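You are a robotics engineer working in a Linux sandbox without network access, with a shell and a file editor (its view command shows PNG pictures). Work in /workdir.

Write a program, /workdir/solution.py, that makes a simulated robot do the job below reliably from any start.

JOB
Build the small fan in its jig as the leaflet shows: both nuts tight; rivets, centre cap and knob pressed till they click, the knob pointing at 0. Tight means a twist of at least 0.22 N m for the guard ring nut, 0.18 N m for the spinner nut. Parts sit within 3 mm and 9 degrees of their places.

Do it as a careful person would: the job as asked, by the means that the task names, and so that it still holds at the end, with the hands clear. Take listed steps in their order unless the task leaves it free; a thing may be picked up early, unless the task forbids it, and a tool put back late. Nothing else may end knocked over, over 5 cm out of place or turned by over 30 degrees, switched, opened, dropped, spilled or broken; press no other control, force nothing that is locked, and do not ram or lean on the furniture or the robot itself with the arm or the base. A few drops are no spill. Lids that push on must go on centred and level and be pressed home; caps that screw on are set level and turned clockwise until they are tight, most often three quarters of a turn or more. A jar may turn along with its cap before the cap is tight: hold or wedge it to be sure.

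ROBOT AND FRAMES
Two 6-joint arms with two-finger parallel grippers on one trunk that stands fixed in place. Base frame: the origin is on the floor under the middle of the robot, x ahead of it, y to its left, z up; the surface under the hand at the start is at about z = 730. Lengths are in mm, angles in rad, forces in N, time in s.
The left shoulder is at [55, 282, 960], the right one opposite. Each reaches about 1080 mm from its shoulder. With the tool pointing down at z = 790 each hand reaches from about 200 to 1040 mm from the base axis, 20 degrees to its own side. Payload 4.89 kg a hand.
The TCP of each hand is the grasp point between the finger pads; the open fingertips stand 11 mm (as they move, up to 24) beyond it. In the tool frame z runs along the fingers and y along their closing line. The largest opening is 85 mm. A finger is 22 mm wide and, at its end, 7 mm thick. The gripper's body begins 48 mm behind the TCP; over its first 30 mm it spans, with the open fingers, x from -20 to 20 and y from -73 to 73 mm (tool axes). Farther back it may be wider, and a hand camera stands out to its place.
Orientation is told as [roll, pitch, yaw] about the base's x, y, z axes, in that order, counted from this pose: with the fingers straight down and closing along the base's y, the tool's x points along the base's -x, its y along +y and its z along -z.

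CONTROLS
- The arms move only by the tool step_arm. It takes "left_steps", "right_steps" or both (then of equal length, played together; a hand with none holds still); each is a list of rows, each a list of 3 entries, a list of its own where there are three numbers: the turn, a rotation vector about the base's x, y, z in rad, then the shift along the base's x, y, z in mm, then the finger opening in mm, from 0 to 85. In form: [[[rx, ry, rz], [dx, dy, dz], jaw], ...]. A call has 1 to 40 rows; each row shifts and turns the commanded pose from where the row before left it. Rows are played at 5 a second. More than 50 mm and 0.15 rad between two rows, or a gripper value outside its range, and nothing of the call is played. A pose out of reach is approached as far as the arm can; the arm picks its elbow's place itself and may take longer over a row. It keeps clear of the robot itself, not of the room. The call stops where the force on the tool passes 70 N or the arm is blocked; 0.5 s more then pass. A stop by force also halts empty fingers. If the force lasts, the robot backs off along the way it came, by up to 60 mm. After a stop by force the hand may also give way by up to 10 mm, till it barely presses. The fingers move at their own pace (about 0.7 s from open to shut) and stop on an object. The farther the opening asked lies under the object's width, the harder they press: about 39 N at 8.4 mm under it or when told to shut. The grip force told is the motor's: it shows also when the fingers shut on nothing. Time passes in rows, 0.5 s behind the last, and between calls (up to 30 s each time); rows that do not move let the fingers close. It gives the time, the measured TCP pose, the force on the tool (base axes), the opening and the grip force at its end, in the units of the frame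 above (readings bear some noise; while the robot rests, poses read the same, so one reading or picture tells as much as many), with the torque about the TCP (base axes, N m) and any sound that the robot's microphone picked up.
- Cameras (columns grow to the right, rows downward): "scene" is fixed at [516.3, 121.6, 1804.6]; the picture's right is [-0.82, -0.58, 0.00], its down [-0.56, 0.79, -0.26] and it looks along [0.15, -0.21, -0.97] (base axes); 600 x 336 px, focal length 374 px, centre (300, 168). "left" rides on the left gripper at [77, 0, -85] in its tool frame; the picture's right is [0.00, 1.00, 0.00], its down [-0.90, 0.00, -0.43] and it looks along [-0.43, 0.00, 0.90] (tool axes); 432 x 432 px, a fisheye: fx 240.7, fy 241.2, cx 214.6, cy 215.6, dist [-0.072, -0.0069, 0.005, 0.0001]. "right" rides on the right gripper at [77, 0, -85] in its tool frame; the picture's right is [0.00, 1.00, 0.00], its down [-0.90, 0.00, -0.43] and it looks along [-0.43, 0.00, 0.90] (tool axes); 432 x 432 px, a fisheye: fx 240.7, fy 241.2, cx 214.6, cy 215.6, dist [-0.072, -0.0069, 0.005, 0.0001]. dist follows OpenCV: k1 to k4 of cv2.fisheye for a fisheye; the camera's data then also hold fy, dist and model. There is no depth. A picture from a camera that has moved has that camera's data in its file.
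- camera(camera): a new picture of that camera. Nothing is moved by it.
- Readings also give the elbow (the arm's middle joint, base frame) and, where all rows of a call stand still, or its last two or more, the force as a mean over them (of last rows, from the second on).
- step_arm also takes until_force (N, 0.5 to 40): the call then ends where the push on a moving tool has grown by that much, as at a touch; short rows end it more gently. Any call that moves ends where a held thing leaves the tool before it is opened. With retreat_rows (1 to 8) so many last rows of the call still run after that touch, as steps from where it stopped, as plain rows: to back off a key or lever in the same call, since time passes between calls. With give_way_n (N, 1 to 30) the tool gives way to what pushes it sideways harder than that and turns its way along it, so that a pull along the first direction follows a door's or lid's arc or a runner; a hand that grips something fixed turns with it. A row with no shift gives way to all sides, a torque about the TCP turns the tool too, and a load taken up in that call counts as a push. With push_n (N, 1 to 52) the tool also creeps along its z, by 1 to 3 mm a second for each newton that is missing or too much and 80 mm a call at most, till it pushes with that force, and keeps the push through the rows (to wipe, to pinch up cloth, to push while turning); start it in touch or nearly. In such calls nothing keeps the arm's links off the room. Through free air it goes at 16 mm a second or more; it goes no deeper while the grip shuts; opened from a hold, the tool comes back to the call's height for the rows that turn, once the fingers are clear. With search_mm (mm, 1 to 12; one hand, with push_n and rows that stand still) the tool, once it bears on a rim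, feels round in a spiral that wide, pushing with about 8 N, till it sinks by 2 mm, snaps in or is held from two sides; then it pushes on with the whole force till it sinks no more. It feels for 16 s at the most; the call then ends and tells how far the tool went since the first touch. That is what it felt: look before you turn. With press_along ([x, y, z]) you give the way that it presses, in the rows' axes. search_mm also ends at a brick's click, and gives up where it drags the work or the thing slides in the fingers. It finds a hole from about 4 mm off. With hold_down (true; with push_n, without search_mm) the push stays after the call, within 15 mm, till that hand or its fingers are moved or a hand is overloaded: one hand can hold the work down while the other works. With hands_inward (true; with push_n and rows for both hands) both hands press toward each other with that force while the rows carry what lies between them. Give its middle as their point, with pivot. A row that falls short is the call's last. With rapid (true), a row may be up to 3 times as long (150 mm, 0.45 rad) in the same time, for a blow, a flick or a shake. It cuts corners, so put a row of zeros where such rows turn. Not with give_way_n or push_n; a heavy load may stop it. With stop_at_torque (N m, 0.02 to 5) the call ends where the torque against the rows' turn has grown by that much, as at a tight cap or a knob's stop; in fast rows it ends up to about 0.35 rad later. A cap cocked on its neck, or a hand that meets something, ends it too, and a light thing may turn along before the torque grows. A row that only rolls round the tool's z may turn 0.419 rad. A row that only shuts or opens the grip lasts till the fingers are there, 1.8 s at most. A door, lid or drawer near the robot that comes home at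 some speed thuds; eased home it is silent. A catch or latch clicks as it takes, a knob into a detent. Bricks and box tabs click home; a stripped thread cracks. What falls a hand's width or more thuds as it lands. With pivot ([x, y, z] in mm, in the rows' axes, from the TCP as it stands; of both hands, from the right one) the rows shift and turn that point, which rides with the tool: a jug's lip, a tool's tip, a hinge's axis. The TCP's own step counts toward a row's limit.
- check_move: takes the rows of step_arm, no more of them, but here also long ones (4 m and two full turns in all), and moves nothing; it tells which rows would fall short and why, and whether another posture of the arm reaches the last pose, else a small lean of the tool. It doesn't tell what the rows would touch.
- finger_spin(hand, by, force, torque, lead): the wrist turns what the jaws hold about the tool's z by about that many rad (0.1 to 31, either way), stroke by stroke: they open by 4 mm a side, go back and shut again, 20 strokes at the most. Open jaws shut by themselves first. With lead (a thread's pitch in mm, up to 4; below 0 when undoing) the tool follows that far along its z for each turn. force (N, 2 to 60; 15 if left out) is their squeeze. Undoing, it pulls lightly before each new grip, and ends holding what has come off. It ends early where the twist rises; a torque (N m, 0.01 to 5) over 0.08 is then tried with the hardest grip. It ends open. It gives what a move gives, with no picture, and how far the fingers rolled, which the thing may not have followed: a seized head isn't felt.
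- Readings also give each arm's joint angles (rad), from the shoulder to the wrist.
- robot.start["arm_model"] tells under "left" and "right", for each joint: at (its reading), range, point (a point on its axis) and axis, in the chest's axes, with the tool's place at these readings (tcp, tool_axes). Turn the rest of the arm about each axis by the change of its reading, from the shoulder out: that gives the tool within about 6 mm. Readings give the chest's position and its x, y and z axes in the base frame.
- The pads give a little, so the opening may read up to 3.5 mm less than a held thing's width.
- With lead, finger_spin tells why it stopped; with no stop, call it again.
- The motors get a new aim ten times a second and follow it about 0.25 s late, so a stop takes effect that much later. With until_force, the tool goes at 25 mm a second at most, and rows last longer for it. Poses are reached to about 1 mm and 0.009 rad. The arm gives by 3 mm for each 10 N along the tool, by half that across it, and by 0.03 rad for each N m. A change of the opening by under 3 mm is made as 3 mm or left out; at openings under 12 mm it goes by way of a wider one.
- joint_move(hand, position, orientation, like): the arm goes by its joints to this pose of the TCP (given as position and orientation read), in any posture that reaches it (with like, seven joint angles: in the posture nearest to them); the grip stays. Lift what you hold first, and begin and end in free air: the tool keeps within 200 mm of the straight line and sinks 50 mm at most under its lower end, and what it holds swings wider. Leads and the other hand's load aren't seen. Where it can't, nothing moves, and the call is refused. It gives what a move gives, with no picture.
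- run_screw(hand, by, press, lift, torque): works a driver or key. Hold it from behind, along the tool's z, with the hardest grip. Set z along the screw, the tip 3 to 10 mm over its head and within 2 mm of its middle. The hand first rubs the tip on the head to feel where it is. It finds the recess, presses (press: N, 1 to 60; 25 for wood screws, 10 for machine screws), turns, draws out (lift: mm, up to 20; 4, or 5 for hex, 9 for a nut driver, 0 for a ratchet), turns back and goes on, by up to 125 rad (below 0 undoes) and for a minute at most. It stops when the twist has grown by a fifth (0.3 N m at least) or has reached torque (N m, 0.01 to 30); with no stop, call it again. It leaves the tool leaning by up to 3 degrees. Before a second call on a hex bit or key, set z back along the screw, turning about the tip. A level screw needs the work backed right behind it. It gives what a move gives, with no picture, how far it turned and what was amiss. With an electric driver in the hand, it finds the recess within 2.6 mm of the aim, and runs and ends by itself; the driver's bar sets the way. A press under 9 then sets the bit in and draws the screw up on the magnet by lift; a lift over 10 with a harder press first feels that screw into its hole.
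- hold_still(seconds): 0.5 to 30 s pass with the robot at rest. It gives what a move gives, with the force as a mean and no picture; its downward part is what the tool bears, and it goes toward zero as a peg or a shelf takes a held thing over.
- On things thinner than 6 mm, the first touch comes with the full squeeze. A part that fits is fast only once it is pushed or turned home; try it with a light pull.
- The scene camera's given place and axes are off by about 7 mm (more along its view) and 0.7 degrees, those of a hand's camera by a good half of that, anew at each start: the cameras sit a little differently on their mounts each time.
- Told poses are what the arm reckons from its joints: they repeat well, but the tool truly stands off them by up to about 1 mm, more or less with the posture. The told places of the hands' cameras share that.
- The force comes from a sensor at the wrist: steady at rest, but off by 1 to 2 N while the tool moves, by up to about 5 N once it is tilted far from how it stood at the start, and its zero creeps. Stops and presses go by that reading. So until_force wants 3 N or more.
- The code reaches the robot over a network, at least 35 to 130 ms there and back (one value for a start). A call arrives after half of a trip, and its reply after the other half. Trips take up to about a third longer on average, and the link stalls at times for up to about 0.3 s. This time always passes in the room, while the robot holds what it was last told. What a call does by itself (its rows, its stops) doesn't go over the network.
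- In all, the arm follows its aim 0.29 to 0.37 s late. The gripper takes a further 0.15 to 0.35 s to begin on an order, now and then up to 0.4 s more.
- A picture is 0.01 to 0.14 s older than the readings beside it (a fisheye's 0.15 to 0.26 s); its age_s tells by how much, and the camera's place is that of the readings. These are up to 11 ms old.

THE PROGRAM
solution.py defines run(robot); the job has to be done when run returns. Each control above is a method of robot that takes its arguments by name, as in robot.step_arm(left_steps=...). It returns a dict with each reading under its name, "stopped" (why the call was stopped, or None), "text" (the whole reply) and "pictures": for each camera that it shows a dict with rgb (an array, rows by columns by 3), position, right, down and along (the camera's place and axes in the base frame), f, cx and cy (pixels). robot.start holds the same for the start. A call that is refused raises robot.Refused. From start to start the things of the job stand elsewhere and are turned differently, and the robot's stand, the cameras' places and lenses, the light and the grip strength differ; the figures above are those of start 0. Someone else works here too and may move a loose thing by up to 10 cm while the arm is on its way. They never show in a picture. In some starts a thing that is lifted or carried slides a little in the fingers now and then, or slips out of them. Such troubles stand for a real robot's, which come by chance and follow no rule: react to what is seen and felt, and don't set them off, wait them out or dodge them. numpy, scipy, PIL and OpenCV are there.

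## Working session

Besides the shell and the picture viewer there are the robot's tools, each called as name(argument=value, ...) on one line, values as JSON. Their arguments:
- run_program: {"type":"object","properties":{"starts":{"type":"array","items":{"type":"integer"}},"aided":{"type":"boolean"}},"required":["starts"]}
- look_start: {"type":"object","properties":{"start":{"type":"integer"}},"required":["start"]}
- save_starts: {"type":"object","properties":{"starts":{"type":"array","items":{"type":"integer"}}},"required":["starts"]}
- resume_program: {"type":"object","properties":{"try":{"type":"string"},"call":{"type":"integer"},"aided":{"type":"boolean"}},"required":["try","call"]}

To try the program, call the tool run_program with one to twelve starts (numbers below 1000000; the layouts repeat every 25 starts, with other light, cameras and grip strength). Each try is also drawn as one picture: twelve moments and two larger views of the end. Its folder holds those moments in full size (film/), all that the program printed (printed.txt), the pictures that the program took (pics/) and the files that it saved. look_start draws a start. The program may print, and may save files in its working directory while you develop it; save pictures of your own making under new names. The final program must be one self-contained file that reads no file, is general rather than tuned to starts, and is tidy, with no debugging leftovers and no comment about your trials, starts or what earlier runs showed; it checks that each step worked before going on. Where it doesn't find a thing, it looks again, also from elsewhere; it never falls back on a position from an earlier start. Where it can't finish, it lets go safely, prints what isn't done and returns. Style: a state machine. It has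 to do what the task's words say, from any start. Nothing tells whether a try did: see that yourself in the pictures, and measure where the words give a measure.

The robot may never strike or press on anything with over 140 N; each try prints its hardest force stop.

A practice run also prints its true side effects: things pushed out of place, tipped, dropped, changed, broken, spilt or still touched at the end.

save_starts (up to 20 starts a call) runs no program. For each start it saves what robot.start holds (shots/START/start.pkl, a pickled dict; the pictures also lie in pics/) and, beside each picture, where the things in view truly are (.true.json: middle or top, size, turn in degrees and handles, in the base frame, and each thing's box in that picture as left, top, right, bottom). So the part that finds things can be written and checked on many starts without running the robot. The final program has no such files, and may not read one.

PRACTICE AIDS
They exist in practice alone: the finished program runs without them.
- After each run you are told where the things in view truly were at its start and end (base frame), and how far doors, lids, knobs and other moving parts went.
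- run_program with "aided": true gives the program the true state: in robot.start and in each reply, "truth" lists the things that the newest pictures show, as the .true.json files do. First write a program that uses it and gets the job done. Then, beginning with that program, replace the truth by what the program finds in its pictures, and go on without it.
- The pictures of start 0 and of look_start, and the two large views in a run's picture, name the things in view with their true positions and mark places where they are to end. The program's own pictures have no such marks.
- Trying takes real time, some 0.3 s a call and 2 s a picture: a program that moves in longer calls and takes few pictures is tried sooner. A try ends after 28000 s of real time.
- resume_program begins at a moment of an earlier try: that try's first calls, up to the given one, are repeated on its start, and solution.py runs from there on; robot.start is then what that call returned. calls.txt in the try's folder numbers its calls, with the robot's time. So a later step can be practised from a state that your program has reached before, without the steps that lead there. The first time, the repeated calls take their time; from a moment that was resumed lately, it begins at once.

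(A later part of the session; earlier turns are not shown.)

```bash
cd /workdir && cat src/e_parts.py
```

```text
# ---------------------------------------------------------------- the parts

# tool: the tool's pose in the part's frame.  short: how far above its seat the part may be let go.
Grasp = namedtuple("Grasp", "cost tool width short", defaults=(0.0,))


def pinch(point, yaw, lean, width, side=0.0):
    """The tool's pose with the point on the line of its fingertips, that far to the camera's side."""
    return tool_pose(point, yaw, lean) @ pose([-side, 0, -fingertip(width)])


class Part:
    """A round part that is held by its sides.  Its frame lies in the middle of its underside."""

    folds = 0            # it looks the same after each of so many turns; 0 for any turn
    leans = (0.0, 0.02, 0.1, -0.1, 0.2, -0.2, 0.3, -0.3)
    offset = np.zeros(3)  # from half its height to the middle of its bulk
    give = (8, 8, 0.6, 0.02, 0.02, 0.3)  # how far it may lie from a guess
    viewing = 150.0      # how far the camera keeps from it for a close look
    play = 0.06          # how far it may turn about the tool's axis as the fingers shut

    def __init__(self, name, colour, radius, height, width, lowest):
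        self.name, self.colour, self.radius, self.height = name, colour, radius, height
        self.width, self.lowest = width, lowest
        self.middle = UP * height / 2 + self.offset

    def outline(self, eye):
        return drum(self.colour, self.radius - 0.2, 0, self.height, eye) + self.crown(self.radius - 0.3, eye)

    def crown(self, radius, eye):
        """The stretch of its top's rim that is seen against its own side."""
        rim = circle("any", UP * self.height, radius, 36)
        return [subset(rim, np.sum(rim.outward * unit(eye - rim.points), 1) > 0.12)]

    def marks(self, eye):
        """The edges that tell how it is turned."""
        return []

    def shape(self, eye):
        return self.outline(eye) + self.marks(eye)

    def pattern(self, mean):
        """How much a spot looks like it; mean(feature, inner, outer, z) is that of a ring around the spot."""
        return mean("greenness", 0, 21, self.height) - mean("greenness", 29, 34, self.height / 2)

    def plane(self):
        """The height at which the pattern is looked for."""
        return self.height

    def body(self):
        """Points that span it."""
        rim = heading(np.arange(12) * np.pi / 6) * self.radius
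        return np.vstack([rim, rim + UP * self.height])

    def stack(self, P):
        """The room that it takes, as upright rings."""
        centre = apply(P, self.middle)
        radius = self.radius + self.height / 2 * np.sin(tilt_of(P))
        return [(*centre[:2], 0, radius, apply(P, self.body())[:, 2].max())]

    def turns(self, P):
        count = self.folds or 24
        return [P @ pose(yaw=2 * np.pi * k / count) for k in range(count)]

    def grasps(self, P):
        yaws = np.arange(0, 2 * np.pi / self.folds - 0.01, np.pi / 12) if self.folds else [0.0]
        return [Grasp(abs(lean), pinch(UP * (self.lowest + (11 - abs(20 * lean)) * np.sin(abs(lean))),
                                       yaw, lean, self.width, 20 * lean), self.width)
                for lean in self.leans for yaw in yaws]

    def rests(self, floor, P):
        """The poses in which it may be set down on the floor (a level pose) when it now lies at P."""
        return [floor @ pose(yaw=yaw_of(P))]

    def settled(self, P):
        """How it lies after it has been let go at P."""
        return P

    def guesses(self, cell, spot):
        """How it may lie, seen at the spot: flat, or sloping from the board's edge down to the table."""
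        x, y, _ = apply(inverse(cell.jig), spot)
        around = heading(np.arange(180) * np.pi / 90)
        borne = on_board(x + self.radius * around[:, 0], y + self.radius * around[:, 1])
        beyond = self.radius * np.cos(np.pi * borne.mean())
        poses = [cell.in_jig([x, y, level]) for level, likely in (
            (BOARD_TOP, beyond < 2.2), (0.0, beyond > self.radius - 3)) if likely]
        if beyond > 0.3 and borne.any():
            slope = 0.4
            for _ in range(6):
                overhang = self.radius + (beyond - self.height / 2 * np.sin(slope)) / np.cos(slope)
                slope = np.arcsin(min(0.7, BOARD_TOP / overhang))
            middle = pose([x, y, self.radius * np.sin(slope) + self.height / 2 * np.cos(slope)],
                          turn(unit(np.cross(around[borne].sum(0), UP)) * slope))
            poses.append(cell.jig @ middle @ pose(-self.middle))
        return poses


class RingNut(Part):
    def outline(self, eye):
        return drum(self.colour, self.radius, 0, self.height, eye, 32) + [
            circle(self.colour, UP * self.height, 12.6, 32, inward=True)]

    def pattern(self, mean):
        return mean("greyness", 14, 19, 14) - np.maximum(mean("greyness", 0, 5, 7), mean("greyness", 27, 32, 7))


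class Hub(Part):
    folds = 3

    def marks(self, eye):
        z = self.height
        slot = polygon("dark", [(19, 5.25, z), (10.3, 5.25, z), (10.3, -5.25, z), (19, -5.25, z)], 2.5, False)
        bore = segment("dark", (4.4, -6, z), (4.4, 6, z), (1, 0, 0), 6)
        return repeated([*slot, bore], 3)

    def pattern(self, mean):
        return super().pattern(mean) * np.clip((mean("light", 20, 23, 18) - mean("light", 0, 18, 18)) / 0.1, 0, 1)


class Cap(Part):
    def pattern(self, mean):
        holes = mean("light", 19, 22, 16) - mean("light", 0, 18, 16)
        return super().pattern(mean) * np.clip(2 - holes / 0.05, 0, 1)


class Spinner(Part):
    def outline(self, eye):
        return (beside(drum("grey", self.radius, 0, 2.5, eye), eye, 16.0, 2.5, self.height)
                + beside(drum("grey", 15.7, 2.5, self.height, eye, 36), eye, self.radius + 0.5, 0, 2.5)
                + self.crown(13.6, eye))

    def pattern(self, mean):
        whiteness = np.clip(2 + (mean("light", 0, 13, 21) - mean("light", 27, 32, 3)) / 0.2, 0, 1)
        solid = np.minimum(mean("greyness", 0, 8, 14), mean("greyness", 15, 19, 3))
        return whiteness * solid - mean("greyness", 27, 32, 3)

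    def plane(self):
        return 8.0


class Knob(Part):
    folds = 1

    def outline(self, eye):
        return drum("grey", 15.0, 0, self.height - 1.5, eye, 40) + self.crown(13.6, eye)

    def marks(self, eye):
        return polygon("light", [(-1.3, -4.3, self.height), (13, 0, self.height), (-1.3, 4.3, self.height)], 1.5)

    def pattern(self, mean):
        return mean("greyness", 0, 12, 16) - mean("greyness", 19, 24, 8)


class Guard(Part):
    """The basket and the grille: each has a rim with four tabs."""

    folds = 4
    viewing = 240.0
    give = (16, 16, 3, 0.03, 0.03, 0.3)
    tab_reach, hole_circle = 132.0, 120.6

    def tabs(self):
        return heading(POST_ANGLES) * self.hole_circle

    def body(self):
        rings = [heading(np.arange(24) * np.pi / 12) * radius + UP * z for radius, z in self.underside]
        return np.vstack([*rings, heading(POST_ANGLES) * self.tab_reach + UP * self.tab_floor])

    def stack(self, P):
        base = P[2, 3] + self.radius * np.sin(tilt_of(P))
        return ([(*P[:2, 3], inner, outer, base + top) for inner, outer, top in self.profile]
                + [(*tab[:2], 0, 14, base + self.tab_top) for tab in apply(P, self.tabs())])

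    def tab_edges(self, colour, half, z):
        corners = [(self.radius + 3, -half, z), (self.tab_reach, -half, z), (self.tab_reach, half, z),
                   (self.radius + 3, half, z)]
        edges = [*polygon(colour, corners, 5, False),
                 circle("any", np.array([self.hole_circle, 0, self.tab_floor]), 3.3, 8, inward=True)]
        R = turn(UP * np.pi / 4)
        return repeated([Edge(edge.feature, *(part @ R.T for part in edge[1:])) for edge in edges], 4)

    def guesses(self, cell, spot):
        return [pose([*spot[:2], cell.jig[2, 3] + BOARD_TOP])]


class Basket(Guard):
    play = 0.01
    tab_floor, tab_top = 44.0, 50.0
    underside = ((43, 0), (80, 10), (110, 33))
    profile = ((0, 46, 3), (46, 75, 12), (75, 95, 26), (95, 110, 45))

    def outline(self, eye):
        rim = circle("grey", UP * 45, self.radius, 60)
        return [subset(rim, np.sum(rim.outward * (eye - rim.points), 1) < 0),
                circle("any", UP * 3, 13.0, 20, inward=True), circle("grey", UP * 3, 43.0, 24)]

    def marks(self, eye):
        pins = repeated([circle("any", np.array([30.5, 0, 3]), 3.0, 6, inward=True)], 4)
        return pins + self.tab_edges("grey", 13.0, 47.0)

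    def pattern(self, mean):
        return mean("greyness", 17, 40, 3) - np.maximum(mean("greyness", 0, 8, 2), mean("greyness", 70, 100, 15))

    def plane(self):
        return 3.0

    def grasps(self, P):
        return [Grasp(abs(lean) + abs(angle), pinch(heading(angle) * 108 + UP * 35, angle + flip, lean, 3.0), 3.0)
                for lean in (0.0, 0.15, -0.15) for angle in (0.0, np.pi / 12, -np.pi / 12)
                for flip in (np.pi / 2, -np.pi / 2)]


class Grille(Guard):
    tab_floor, tab_top = 3.0, 3.0
    underside = ((110, 0),)
    profile = ((0, 21, 43), (21, 80, 26), (80, 97, 21), (97, 104, 15), (104, 110, 9))

    def outline(self, eye):
        return drum("green", self.radius, 0, 8.5, eye, 72) + [circle("any", UP * self.height, 20.0, 24)]

    def marks(self, eye):
        return self.tab_edges("green", 8.8, 2.0)

    def pattern(self, mean):
        return 1.5 * (mean("greenness", 104, 110, 6) - mean("greenness", 115, 121, 6))

    def plane(self):
        return 6.0


class Blade(Part):
    """Its frame lies under the middle of its foot, with x along the rib."""

    folds = 1
    offset = np.array([53.0, 0.0, -2.5])
    viewing = 140.0
    play = 0.01

    def plate(self):
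        half = np.array([28.0, 28.4, 31.3, 31.9, 29.5, 27.4, 26.8, 27.9])
        points = [53, 0, 0] + heading(np.radians(np.arange(-140, 141, 20))) * np.r_[half[:0:-1], half][:, None]
        return points + UP * (4.5 + 0.29 * points[:, 1:2])

    def foot(self, eye):
        """The foot's top with the root of the rib, and those upright edges that stand against the background."""
        z = self.height
        corners = [(4, 1.4, z), (4, 5, z), (-4, 5, z), (-4, -5, z), (4, -5, z), (4, -1.4, z)]
        edges = polygon("any", corners, 1.2, False)
        edges += [segment("any", (5, s * 1.4, z), (14, s * 1.4, z), (0, s, 0), 5) for s in (-1, 1)]
        if eye[0] < -20 and abs(eye[1]) < 15:
            edges += [segment("lime", (-4, s * 5, 3), (-4, s * 5, z), (0, s, 0), 4) for s in (-1, 1)]
        return edges

    def outline(self, eye):
        return self.foot(eye) + polygon("green", self.plate(), 4, False)

    def pattern(self, mean):
        return mean("greenness", 0, 24, 5) - mean("greenness", 35, 40, 5)

    def plane(self):
        return 13.0

    def root(self):
        """Points that span the foot and the root of the rib."""
        return np.array([(x, s * y, z) for x, y in ((-4, 5), (4, 5), (25, 2)) for s in (-1, 1) for z in (0, self.height)])

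    def body(self):
        return np.vstack([self.plate(), self.root()])

    def stack(self, P):
        top = apply(P, self.body())[:, 2].max()
        return [(*apply(P, [x, 0, 8])[:2], 0, radius, top) for x, radius in ((0, 7), (14, 8), (32, 19), (53, 30))]

    def grasps(self, P):
        return [Grasp(abs(lean), pinch([23, 0, self.lowest + 7 * np.sin(abs(lean))], 0, lean, self.width), self.width)
                for lean in (0.0, 0.08, 0.16, 0.24)]

    def guesses(self, cell, spot):
        held = [cell.in_jig(place) for place in HOLDERS]
        near = [P for P in held if np.linalg.norm((apply(P, self.middle) - spot)[:2]) < 14]
        loose = pose([*spot[:2], cell.jig[2, 3] + BOARD_TOP + 6.5])
        return near or [loose @ pose(yaw=yaw) @ pose(-self.middle) for yaw in np.arange(0, 2 * np.pi, 0.12)]


class Rivet(Part):
    """Its frame lies at the tip of its shank, with z toward the head."""

    offset = UP * 5.0
    give = (8, 8, 0.7, 0.04, 0.04, 0.3)
    viewing = 135.0
    play = 0.02

    def outline(self, eye):
        shank = (flanks("black", (2.8, 4.5), (2.8, 12), eye, 1.1) + flanks("black", (1.5, 1.2), (2.8, 4.5), eye, 1.1)
                 + drum("black", 1.3, 0.9, 1.2, eye, 8)[1:2])
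        return beside(drum("black", 7.0, 12, 24, eye, 28), eye, 3.2, 0, 12) + beside(shank, eye, 7.6, 11.5, 24.5)

    def pattern(self, mean):
        darker = np.clip((mean("black", 0, 5, 17) - mean("black", 13, 18, 17)) / 0.8, 0, 1)
        return darker * np.clip(2 * mean("greyness", 0, 5, 17), 0, 1)

    def plane(self):
        return 9.0

    def body(self):
        rim = heading(np.arange(8) * np.pi / 4)
        return np.vstack([rim * radius + UP * z for radius, z in ((2, 0), (7, 12), (7, 24))])

    def stack(self, P):
        head, shank = apply(P, [UP * 18, UP * 5])
        lying = np.sin(tilt_of(P))
        return [(*head[:2], 0, 7 + 2 * lying, head[2] + 7), (*shank[:2], 0, 3 + 2 * lying, shank[2] + 5)]

    def guesses(self, cell, spot):
        x, y, _ = apply(inverse(cell.jig), spot)
        poses = [cell.in_jig([*hole, RACK_TOP - 12]) for hole in RACK_HOLES if np.hypot(x - hole[0], y - hole[1]) < 14]
        belly = np.array([(2.8, 0, 2), (2.8, 0, 6), (2.8, 0, 10), (7, 0, 15), (7, 0, 21),
                          *((0, y, z) for y in (-7, 7) for z in (12, 24))])
        for level in {BOARD_TOP * on_board(x + dx, y + dy) for dx in (-5, 5) for dy in (-5, 5)}:
            poses.append(self.lying(cell.in_jig([x, y, level]), np.pi))
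            for yaw in np.arange(24) * np.pi / 12:
                for tilt in (1.59, 1.75, 1.9, 2.05, 2.2):
                    P = self.lying(cell.in_jig([x, y, level], yaw), tilt)
                    if np.all(apply(P, belly)[:, 2] > cell.ground(apply(P, belly), (), -2.5) - 1.0):
                        poses.append(P)
                        break
        return poses

    def lying(self, floor, tilt):
        """The rivet with its head on the floor, its belly (x) down and its shank toward the floor's -x."""
        return floor @ pose(UP * 7 * (np.sin(tilt) - np.cos(tilt)), turn([0, tilt, 0])) @ pose(-self.middle)

    def rests(self, floor, P):
        tilt = 2.05 if tilt_of(P) > 2.6 else 1.59
        return [self.lying(floor @ pose(yaw=yaw), tilt) for yaw in np.arange(8) * np.pi / 4]

    def settled(self, P):
        floor = apply(P, self.middle) - UP * 7 * (np.sin(tilt_of(P)) - np.cos(tilt_of(P)))
        return self.lying(pose(floor, yaw=np.arctan2(P[1, 2], P[0, 2])), 1.59)

    def turns(self, P):
        if 0.5 < tilt_of(P) < 2.6:
            return [P @ pose(yaw=np.arctan2(-P[2, 1], -P[2, 0]))]
        return super().turns(P)

    def grasps(self, P):
        tilt, head = tilt_of(P), self.width
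        if tilt <= 0.5:
            return [Grasp(abs(lean) + 0.02 * abs(side), pinch(
                UP * (self.lowest + (11 - abs(side)) * np.sin(abs(lean))), 0, lean, head, side), head, 2.5)
                for lean, side in ((0, 0), (0, 4), (0, -4), (0.15, 4), (0.3, 6), (0.4, 7), (0.5, 7), (0.6, 7), (-0.3, -6))]
        if tilt >= 2.6:
            return [Grasp(0.0, pinch(UP * 22, yaw, np.pi, head, side), head) for side in (6.5, -6.5) for yaw in (0, np.pi)]
        # Upright pinches: cost, the height on the axis that is gripped, the pads' offset, their turn, the width.
        ways = [(0.3 + 0.02 * abs(off), 18.0, [off, 0], skew, head) for off in (0, -5, 5, 9, 12) for skew in (0, 0.25, -0.25)]
        ways += [(0.9, 8.0, [off, 0], skew, 5.6) for off in (-8.5, -12) for skew in (0, 0.25, -0.25)]
        ways += [(0.7 + 0.03 * abs(off), 12.4, [0, off], np.pi / 2 + skew, 23.2)
                 for off in (0, 6, -6, 8, -8) for skew in (0, 0.2, -0.2) if tilt < 1.72]
        grasps = [Grasp(cost + 2 * abs(skew - (width > 20) * np.pi / 2) + 0.12 * (4.8 - depth),
                        pose(UP * z, turn([0, -tilt, 0])) @ pinch([*off, -depth], skew + flip, 0, width), width)
                  for cost, z, off, skew, width in ways for depth in (4.8, 2.0) for flip in (0, np.pi)]
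        return grasps + [Grasp(0.0, pinch([4.8, 0, 26], yaw, lean, head), head, 7.0)
                         for yaw, lean in ((0, np.pi / 2), (np.pi, -np.pi / 2))]


BASKET = Basket("basket", "grey", 109.3, 50.0, 3.0, 35.0)
RING_NUT = RingNut("guard ring nut", "grey", 21.2, 14.0, 42.5, 5.0)
HUB = Hub("hub", "green", 24.5, 18.0, 49.0, 6.0)
BLADE = Blade("blade", "green", 30.0, 14.5, 2.8, 9.6)
SPINNER = Spinner("spinner nut", "grey", 21.0, 21.0, 31.0, 7.0)
GRILLE = Grille("grille", "green", 109.3, 43.0, 40.0, 31.0)
RIVET = Rivet("rivet", "black", 7.0, 24.0, 14.0, 16.0)
CAP = Cap("centre cap", "green", 24.5, 16.0, 49.0, 4.0)
KNOB = Knob("knob", "grey", 16.0, 16.0, 32.0, 4.0)
```

```bash
cd /workdir && cat src/c_vision.py src/d_jig.py src/f_find.py
```

```text
# ---------------------------------------------------------------- pictures and edge fitting

Edge = namedtuple("Edge", "feature points outward along")
LEAST_STEP = {"light": 0.18, "dark": 0.18, "green": 0.07, "grey": 0.09, "lime": 0.07, "black": 0.2, "any": 0.1}


class View:
    """A fisheye picture with the pose of its camera and of the tool that carries it."""

    def __init__(self, picture, hand):
        self.rgb = picture["rgb"]
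        self.focal = np.array([picture["f"], picture["fy"]])
        self.centre = np.array([picture["cx"], picture["cy"]])
        self.dist = np.array(picture["dist"])
        left, _, right = np.linalg.svd(np.array([picture["right"], picture["down"], picture["along"]]).T)
        self.told = pose(picture["position"], left @ right)
        self.place(nudged(self.told, hand.mount))
        self.tool, self.opening = hand.at, hand.width
        colour = cv2.GaussianBlur(self.rgb.astype(np.float32), (0, 0), 0.6) + 6
        r, g, b = colour.transpose(2, 0, 1)
        total = r + g + b
        self.features = {"light": np.log(total), "dark": -np.log(total), "grey": 3 * (b - r) / total,
                         "green": 3 * (g - (r + b) / 2) / total, "lime": 3 * (g - r) / total,
                         "black": -np.log(np.maximum(1.8 * r - b, 0.4 * r))}
        self.free = self.unhidden()
        wood = (self.free > 0) & (self.features["lime"] < -0.1)
        for name, low, high in (("grey", 0.12, 0.36), ("green", 0.1, 0.3)):
            over = self.features[name] - (np.median(self.features[name][wood]) if wood.any() else 0.0)
            self.features[name + "ness"] = np.clip((over - low) / (high - low), 0, 1)

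    def place(self, camera):
        self.camera, self.eye = camera, camera[:3, 3]

    def project(self, points, camera=None):
        camera = self.camera if camera is None else camera
        q = (np.asarray(points, float) - camera[:3, 3]) @ camera[:3, :3]
        off = np.hypot(q[..., 0], q[..., 1]) + 1e-9
        angle = np.arctan2(off, q[..., 2])
        bent = angle * (1 + angle ** 2 * np.polyval(self.dist[::-1], np.minimum(angle, 1.4) ** 2))
        return q[..., :2] * (bent / off)[..., None] * self.focal + self.centre

    def unhidden(self):
        """1 where the picture shows the room: inside the lens's circle and not behind the fingers."""
        height, width = self.rgb.shape[:2]
        free = np.zeros((height, width), np.uint8)
        cv2.circle(free, tuple(int(v) for v in self.centre), 232, 1, -1)
        tip, half = fingertip(self.opening), self.opening / 2
        blocks = [[(x, s * y, z) for x in (-deep, deep) for y in ys for z in zs]
                  for s in (-1, 1) for deep, ys, zs in (
                      (12, (half - 0.5, half + 8.5), (tip + 0.5, tip - 38)),
                      (11, (half + 2, half + 15), (tip - 16, tip - 38)),
                      (15, (half + 2, half + 25), (tip - 34, tip - 60)),
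                      (20, (0, half + 33), (-52, -84)))]
        for block in blocks:
            self.blot(free, apply(self.tool, block))
        return cv2.erode(free, np.ones((5, 5), np.uint8), borderValue=0)

    def blot(self, free, points):
        outline = cv2.convexHull(self.project(points).astype(np.float32))
        cv2.fillConvexPoly(free, np.round(outline).astype(np.int32), 0)

    def past(self, points):
        """This view, without what is hidden behind the body that the points span."""
        view, free = copy(self), np.ones_like(self.free)
        self.blot(free, points)
        view.free = self.free & cv2.erode(free, np.ones((5, 5), np.uint8))
        return view

    def sample(self, feature, pixels):
        return map_coordinates(self.features[feature], [pixels[..., 1], pixels[..., 0]], order=1, mode="nearest")

    def fall(self, feature, inner, outer):
        """How much the feature falls from the inner pixels to the outer; "any" is any change of colour."""
        if feature != "any":
            return self.sample(feature, inner) - self.sample(feature, outer)
        return np.sqrt(sum((weight * self.fall(name, inner, outer)) ** 2
                           for name, weight in (("light", 0.6), ("grey", 1.0), ("green", 1.0))))

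    def shows(self, pixels):
        return map_coordinates(self.free, [pixels[..., 1], pixels[..., 0]], order=0, cval=0) > 0

    def normals(self, T, edge):
        """The edge's pixels, and unit vectors across it that point to the outside."""
        pixels = self.project(apply(T, edge.points))
        along = unit(self.project(apply(T, edge.points + 0.1 * edge.along)) - pixels)
        across = along[:, ::-1] * [1, -1]
        outward = self.project(apply(T, edge.points + 0.1 * edge.outward)) - pixels
        return pixels, across * np.sign(np.sum(across * outward, 1))[:, None]

    def seek(self, T, edge, reach, offset=0.0):
        """Where the feature falls most steeply across the edge, within reach pixels of it."""
        pixels, across = self.normals(T, edge)
        pixels = pixels + offset
        steps = np.arange(-reach - 1, reach + 1.01, 0.25)
        scan = pixels[:, None] + steps[:, None] * across[:, None]
        fall, steps = self.fall(edge.feature, scan[:, :-6], scan[:, 6:]), steps[3:-3]
        best = np.argmax(fall * np.exp(-0.5 * (steps / (1.5 * reach)) ** 2), 1)
        peak = fall[np.arange(len(best)), best]
        weight = np.clip(fall - 0.6 * peak[:, None], 0, None) * (np.abs(steps - steps[best][:, None]) <= 1.5)
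        found = pixels + across * (weight @ steps / (weight.sum(1) + 1e-9))[:, None]
        seen = self.shows(pixels) & self.shows(found)
        good = seen & (peak > LEAST_STEP[edge.feature]) & (best > 0) & (best < len(steps) - 1)
        return found, across, good, seen

    def response(self, T, edges, offsets):
        """How well the picture bears out the edges (0 to 1), for each of the pixel offsets."""
        total, count = np.zeros(len(offsets)), 0
        for edge in edges:
            pixels, across = self.normals(T, edge)
            at = pixels[None] + offsets[:, None]
            fall = self.fall(edge.feature, at - 1.2 * across, at + 1.2 * across)
            total += (np.clip(fall / (3 * LEAST_STEP[edge.feature]), -0.3, 1) * self.shows(at)).sum(1)
            count += self.shows(pixels).sum()
        return total / max(count, 12)

    def best_offset(self, T, edges, reach, stride=1.0):
        """The shift in the picture that suits the edges best, and how well."""
        steps = np.arange(-reach, reach + 0.1, stride)
        offsets = np.stack(np.meshgrid(steps, steps), -1).reshape(-1, 2)
        scores = self.response(T, edges, offsets)
        return offsets[np.argmax(scores)], scores.max()

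    def plan(self, T, half, cell, features):
        """The features on the plane z = 0 of T as square maps (first index x), and where they are seen."""
        steps = np.arange(-half, half + 0.01, cell)
        x, y = np.meshgrid(steps, steps, indexing="ij")
        points = apply(T, np.stack([x, y, 0 * x], -1))
        pixels = self.project(points)
        return [self.sample(name, pixels) for name in features], self.shows(pixels), points


def circle(feature, centre, radius, count, inward=False):
    """A level circle whose inside (or, with inward, whose outside) is rich in the feature."""
    angles = (np.arange(count) + 0.5) * 2 * np.pi / count
    radial = heading(angles)
    return Edge(feature, centre + radius * radial, -radial if inward else radial, heading(angles + np.pi / 2))


def segment(feature, start, end, outward, count):
    start, end = np.array(start, float), np.array(end, float)
    share = (np.arange(count)[:, None] + 0.5) / count
    return Edge(feature, start + share * (end - start), np.tile(np.array(outward, float), (count, 1)),
                np.tile(unit(end - start), (count, 1)))


def polygon(feature, corners, spacing, closed=True):
    """The sides of a nearly level polygon that is rich in the feature; corners run anticlockwise."""
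    corners = np.array(corners, float)
    sides = list(zip(corners, np.roll(corners, -1, 0)))
    return [segment(feature, a, b, np.cross(unit(b - a), UP), max(1, round(np.linalg.norm(b - a) / spacing)))
            for a, b in (sides if closed else sides[:-1])]


def subset(edge, keep):
    return Edge(edge.feature, edge.points[keep], edge.outward[keep], edge.along[keep])


def joined(edges):
    """One edge for each feature."""
    names = sorted({edge.feature for edge in edges if len(edge.points)})
    return [Edge(name, *(np.vstack([edge[k] for edge in edges if edge.feature == name]) for k in (1, 2, 3)))
            for name in names]


def repeated(edges, times):
    """The edges at each of `times` equal turns about z."""
    turns = [turn([0, 0, 2 * np.pi * k / times]) for k in range(times)]
    return [Edge(edge.feature, *(part @ R.T for part in edge[1:])) for R in turns for edge in edges]


def drum(feature, radius, bottom, top, eye, count=48):
    """The outline of an upright cylinder as seen from the eye."""
    edges = []
    for z, face_seen in ((top, eye[2] > top), (bottom, eye[2] < bottom)):
        rim = circle(feature, UP * z, radius, count)
        wall_seen = np.sum(rim.outward * (eye - rim.points), 1) > 0
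        outward = rim.outward if face_seen else rim.outward * 0 + UP * np.sign(z - (top + bottom) / 2)
        edges.append(subset(rim._replace(outward=outward), wall_seen != face_seen))
    return edges + flanks(feature, (radius, bottom), (radius, top), eye, 2 * np.pi * radius / count)


def flanks(feature, lower, upper, eye, spacing):
    """The two sides of a steep cone between two rings (radius, height), as seen from the eye."""
    away = np.hypot(eye[0], eye[1])
    if away < 1.5 * upper[0]:
        return []
    count = max(2, int((upper[1] - lower[1]) / spacing * away / np.linalg.norm(eye)))
    sides = [heading(np.arctan2(eye[1], eye[0]) + sign * np.arccos(upper[0] / away)) for sign in (-1, 1)]
    return [segment(feature, side * lower[0] + UP * lower[1], side * upper[0] + UP * upper[1], side, count)
            for side in sides]


def beside(edges, eye, radius, bottom, top):
    """The parts of the edges that are seen neither before nor behind an upright cylinder."""
    kept = []
    for edge in edges:
        ray = edge.points - eye
        limits = np.sort((np.array([bottom, top]) - eye[2]) / (ray[:, 2:] + 1e-9), 1)
        nearest = np.clip(-(ray[:, :2] @ eye[:2]) / (np.sum(ray[:, :2] ** 2, 1) + 1e-9), *limits.T)
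        kept.append(subset(edge, np.linalg.norm(eye[:2] + nearest[:, None] * ray[:, :2], axis=1) > radius))
    return kept


def solve(misses, sigma, start, scale):
    """Robust Gauss-Newton: the parameters that make the misses (pixels) small, given their priors."""
    x, sigma = np.array(start, float), np.asarray(sigma, float)
    for _ in range(3):
        miss = misses(x)
        slope = np.stack([(misses(x + 1e-3 * step) - miss) / 1e-3 for step in np.diag(sigma)], 1)
        weight = 1 / (1 + (miss / scale) ** 2) / 0.6 ** 2
        normal = slope.T @ (slope * weight[:, None]) + np.eye(len(x))
        x = x - sigma * np.linalg.solve(normal, slope.T @ (weight * miss) + x / sigma)
    return x


def fit(views, shape, guess, sigma, reaches=(4, 3, 2, 1.5), search=0, about=None):
    """The pose near the guess at which the shape's edges lie on those of the views, and the share that does.

    shape(eye) gives the edges that are seen from a place in the shape's frame.  sigma tells how far
    the pose may differ from the guess, along and about the axes of the pose `about` (else its own).
    With search, each view is first scanned that many pixels around the guess.
    """
    about = guess if about is None else about
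    inner, x, share = inverse(about) @ guess, np.zeros(6), 0.0
    for number, reach in enumerate(reaches):
        T, sought, seen_count = nudged(about, x) @ inner, [], 0
        for view in views:
            edges = joined(shape(apply(inverse(T), view.eye)))
            offset = view.best_offset(T, edges, search)[0] if search and number == 0 else 0.0
            for edge in edges:
                found, across, good, seen = view.seek(T, edge, reach, offset)
                sought.append((view, edge.points[good], found[good], across[good]))
                seen_count += seen.sum()

        def misses(step):
            moved = nudged(about, step) @ inner
            return np.concatenate([np.sum((view.project(apply(moved, points)) - found) * across, 1)
                                   for view, points, found, across in sought])

        if sum(len(item[1]) for item in sought) < 8:
            return T, 0.0
        x = solve(misses, sigma, x, 0.3 * (reach + (search if number == 0 else 0)))
        share = np.sum(np.abs(misses(x)) < 0.9) / max(seen_count, 20)
    return nudged(about, x) @ inner, float(share)


def disc_mean(image, radius, inner=-1.0):
    """The mean of the map over a disc (or ring) around each cell; radii are in cells."""
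    steps = np.arange(-int(radius), int(radius) + 1)
    away = np.hypot(*np.meshgrid(steps, steps))
    kernel = ((away <= radius) & (away > inner)).astype(np.float32)
    return cv2.filter2D(image.astype(np.float32), -1, kernel / kernel.sum(), borderType=cv2.BORDER_CONSTANT)


def peaks(score, spacing, least, most=4):
    """The highest cells of the map, no two of them nearer than the spacing."""
    score, found = cv2.GaussianBlur(score.astype(np.float32), (0, 0), 1.0), []
    while len(found) < most and score.max() > least:
        found.append(np.unravel_index(np.argmax(score), score.shape))
        cv2.circle(score, (int(found[-1][1]), int(found[-1][0])), int(spacing), 0.0, -1)
    return found


# ---------------------------------------------------------------- the jig

BOARD_TOP, BOARD_X, BOARD_Y = 9.0, (-225.0, 115.0), 400.0
TABLE_FRONT, WALL_Y = -262.0, -600.0
MOTOR_TOP, MOTOR_RADIUS = 83.0, 43.3
DIAL, DIAL_RADIUS = np.array([-168.0, 0.0, 45.7]), 32.2
POST_TOP, POST_CIRCLE = 125.0, 121.5
POST_ANGLES = np.pi / 4 + np.arange(4) * np.pi / 2
RACK_TOP = 23.0
RACK_HOLES = [(x, y) for x in (-149.5, -194.5) for y in (-335.0, -378.0)]
HOLDERS = [(-211.5, -105.5 - 78.0 * k, 17.5) for k in range(3)]
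# What is fixed, as boxes (x from, x to, y from, y to, top) and as rings (x, y, inner, outer radius, top).
FIXED_BOXES = np.array([(TABLE_FRONT, 900, -900, 900, 0), (*BOARD_X, -BOARD_Y, BOARD_Y, BOARD_TOP),
                        (-208, -136, -393, -320, RACK_TOP), *((x - 8, x + 15, y - 8, y + 8, 25) for x, y, _ in HOLDERS),
                        (-180, -156, -60, 60, 26), (-14, 14, -60, 60, 28),
                        (170, 900, -900, 900, 110), (230, 900, -900, 900, 300)])
FIXED_RINGS = np.array([(0, 0, 0, 46, MOTOR_TOP + 1), (0, 0, 28, 33, 89), (0, 0, 0, 12, 99), (0, 0, 0, 8, 116),
                        (0, 0, 0, 3, 130), (-60, 0, 0, 22, 50), (-100, 0, 0, 36, 48), (-135, 0, 0, 42, 46),
                        (-168, 0, 0, 44, 46), (-168, 0, 0, 3, 58),
                        *((*(POST_CIRCLE * heading(a)[:2]), 0, 10, POST_TOP) for a in POST_ANGLES)])


def on_board(x, y):
    return (x > BOARD_X[0]) & (x < BOARD_X[1]) & (np.abs(y) < BOARD_Y)


def jig_shape(eye):
    holes = [circle("dark", heading(a) * POST_CIRCLE + UP * POST_TOP, 4.9, 12) for a in POST_ANGLES]
    return [circle("grey", UP * MOTOR_TOP, MOTOR_RADIUS, 48), circle("green", DIAL, DIAL_RADIUS, 48), *holes]


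def spot_jig(view, table):
    """The jig's pose from one picture: a green dial in a white base, and the motor's face beside it."""
    middle = view.eye + [110, 0, 0]
    (green, grey), seen, points = view.plan(pose([*middle[:2], table + DIAL[2]]), 330, 3.0, ("lime", "grey"))
    pale = np.clip(grey + 0.45, 0, 0.3) / 0.3 * seen
    leafy = np.clip(green / 0.15, 0, 1) * seen
    score = disc_mean(leafy, 9) * disc_mean(pale * (1 - leafy), 14, 11.5)
    best = (0.0, None)
    for cell in peaks(score, 15, 0.15):
        guesses = [pose([*points[cell][:2], table], yaw=yaw) @ pose(-DIAL * [1, 1, 0])
                   for yaw in np.arange(-0.6, 0.61, 0.03)]
        guess = max(guesses, key=lambda T: view.response(T, jig_shape(None), np.zeros((1, 2)))[0])
        T, share = fit([view], jig_shape, guess, [10, 10, 8, 0.01, 0.01, 0.05], (6, 4, 3, 2), search=5)
        best = max(best, (share, T), key=lambda item: item[0])
    return best[1] if best[0] > 0.45 else None


def calibrate(views_by_hand, jig):
    """Each camera's true seat on its hand, and the jig's pose, from pictures taken at different turns."""
    edges = joined(jig_shape(None))
    views = [(k, view) for k, group in enumerate(views_by_hand) for view in group]
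    mount_sigma, jitter_sigma = [5, 5, 5, 0.01, 0.01, 0.01], [0.2, 0.2, 0.2, 0.0005, 0.0005, 0.0005]
    hands = len(views_by_hand)
    sigma = np.r_[[20, 20, 10, 1e-4, 1e-4, 0.05], mount_sigma * hands, jitter_sigma * len(views)]
    x = np.zeros(len(sigma))

    def cameras(x):
        steps = x[6:].reshape(-1, 6)
        return [nudged(view.told, steps[k] + steps[hands + n]) for n, (k, view) in enumerate(views)]

    for number, reach in enumerate((5, 4, 3, 2, 1.5)):
        T, sought = nudged(jig, x[:6]), []
        for n, ((_, view), camera) in enumerate(zip(views, cameras(x))):
            view.place(camera)
            offset = view.best_offset(T, edges, 18)[0] if number == 0 else 0.0
            for edge in edges:
                found, across, good, _ = view.seek(T, edge, reach, offset)
                sought.append((n, edge.points[good], found[good], across[good]))

        def misses(x):
            T, placed = nudged(jig, x[:6]), cameras(x)
            return np.concatenate([np.sum((views[n][1].project(apply(T, points), placed[n]) - found) * across, 1)
                                   for n, points, found, across in sought])

        x = solve(misses, sigma, x, 6.0 if number == 0 else 0.3 * reach)
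    borne_out = np.sum(np.abs(misses(x)) < 0.7) / (len(views) * sum(len(edge.points) for edge in edges))
    T = nudged(jig, x[:6])
    return x[6:6 + 6 * hands].reshape(-1, 6), pose(T[:3, 3], yaw=yaw_of(T)), borne_out



# ---------------------------------------------------------------- finding the parts

Found = namedtuple("Found", "part pose trust")
LEAST_TRUST = 0.4


def spots(cell, view, part):
    """The places in the view that look like the part, best first."""
    size, reach = (1.5 if part is RIVET else 2.0 if part.radius < 50 else 3.0), min(part.radius, 40.0)
    names = ("greyness", "greenness", "light", "black")
    centre = [*(view.eye + view.camera[:3, 2] * 120)[:2], cell.jig[2, 3] + BOARD_TOP + part.plane()]
    half = (0.8 if part is RIVET else 1.0) * (view.eye[2] - centre[2]) + part.radius
    maps, seen, points = view.plan(pose(centre), min(360.0, half), size, names)
    x, y, _ = np.moveaxis(apply(inverse(cell.jig), points), -1, 0)

    def mean(name, inner, outer, _):
        ring = outer / size, inner / size - (inner == 0)
        known = seen & ((x > TABLE_FRONT) | (inner < reach))
        return disc_mean(maps[names.index(name)] * known, *ring) / np.maximum(disc_mean(known, *ring), 0.2)

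    in_sight = disc_mean(seen, part.radius / size) > (0.5 if isinstance(part, Guard) else 0.85)
    score = part.pattern(mean) * in_sight * (x > TABLE_FRONT - 12) * (x < 170) * (np.abs(y) < -WALL_Y - 30)
    return [points[k] for k in peaks(score, 1.5 * reach / size, 0.25, 8 if part is RIVET else 4)]


def likeness(view, part, P):
    """How well the colours in and around the part, at that pose, are those of its pattern."""
    def mean(name, inner, outer, z):
        radii = np.sqrt(np.linspace(inner ** 2, outer ** 2, 7)[1::2])
        ring = (radii[:, None, None] * heading(np.arange(30) * np.pi / 15)).reshape(-1, 3)
        centre = part.middle * [1, 1, 0] + UP * z
        points = apply(P, centre) + ring if part is RIVET else apply(P, centre + ring)
        pixels = view.project(points)
        seen = view.shows(pixels)
        return view.sample(name, pixels[seen]).mean() if seen.any() else 0.0

    return float(np.clip(part.pattern(mean) / 0.55, 0, 1))


def locate(views, part, guesses, search, give=None):
    """The part's pose that the views bear out best, starting from the guesses."""
    def promise(P):
        return sum(view.best_offset(P, joined(part.outline(apply(inverse(P), view.eye))), search, 2.0)[1]
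                   for view in views)

    give = give or part.give
    best = Found(part, pose(), 0.0)
    for guess in sorted(guesses, key=promise, reverse=True)[:3]:
        about = pose(apply(guess, part.middle))
        P, share = fit(views, part.outline, guess, give, (5, 4, 3, 2, 1.5), search, about)
        if part.marks(views[0].eye):
            P = max((P @ pose(yaw=yaw) for yaw in np.arange(0, 2 * np.pi / part.folds, min(0.07, 2.5 / part.radius))),
                    key=lambda T: sum(view.best_offset(T, joined(part.marks(view.eye)), 0)[1] for view in views))
            P, share = fit(views, part.shape, P, give, (3, 2, 1.5), about=pose(apply(P, part.middle)))
        trust = share * np.mean([likeness(view, part, P) for view in views])
        best = max(best, Found(part, P, trust), key=lambda found: found.trust)
    return best


def centre_of(found):
    return apply(found.pose, found.part.middle)


def distinct(candidates, least):
    """The most trusted of the candidates, such that no two take the same room."""
    kept = []
    for found in sorted(candidates, key=lambda found: -found.trust):
        if found.trust > least and all(
                np.linalg.norm((centre_of(found) - centre_of(other))[:2]) > 0.7 * (found.part.radius + other.part.radius)
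                for other in kept):
            kept.append(found)
    return kept


def things_in(cell, view, parts):
    """The parts of these kinds that lie loose in the view."""
    return [locate([view], part, part.guesses(cell, spot), 6) for part in parts for spot in spots(cell, view, part)]
```

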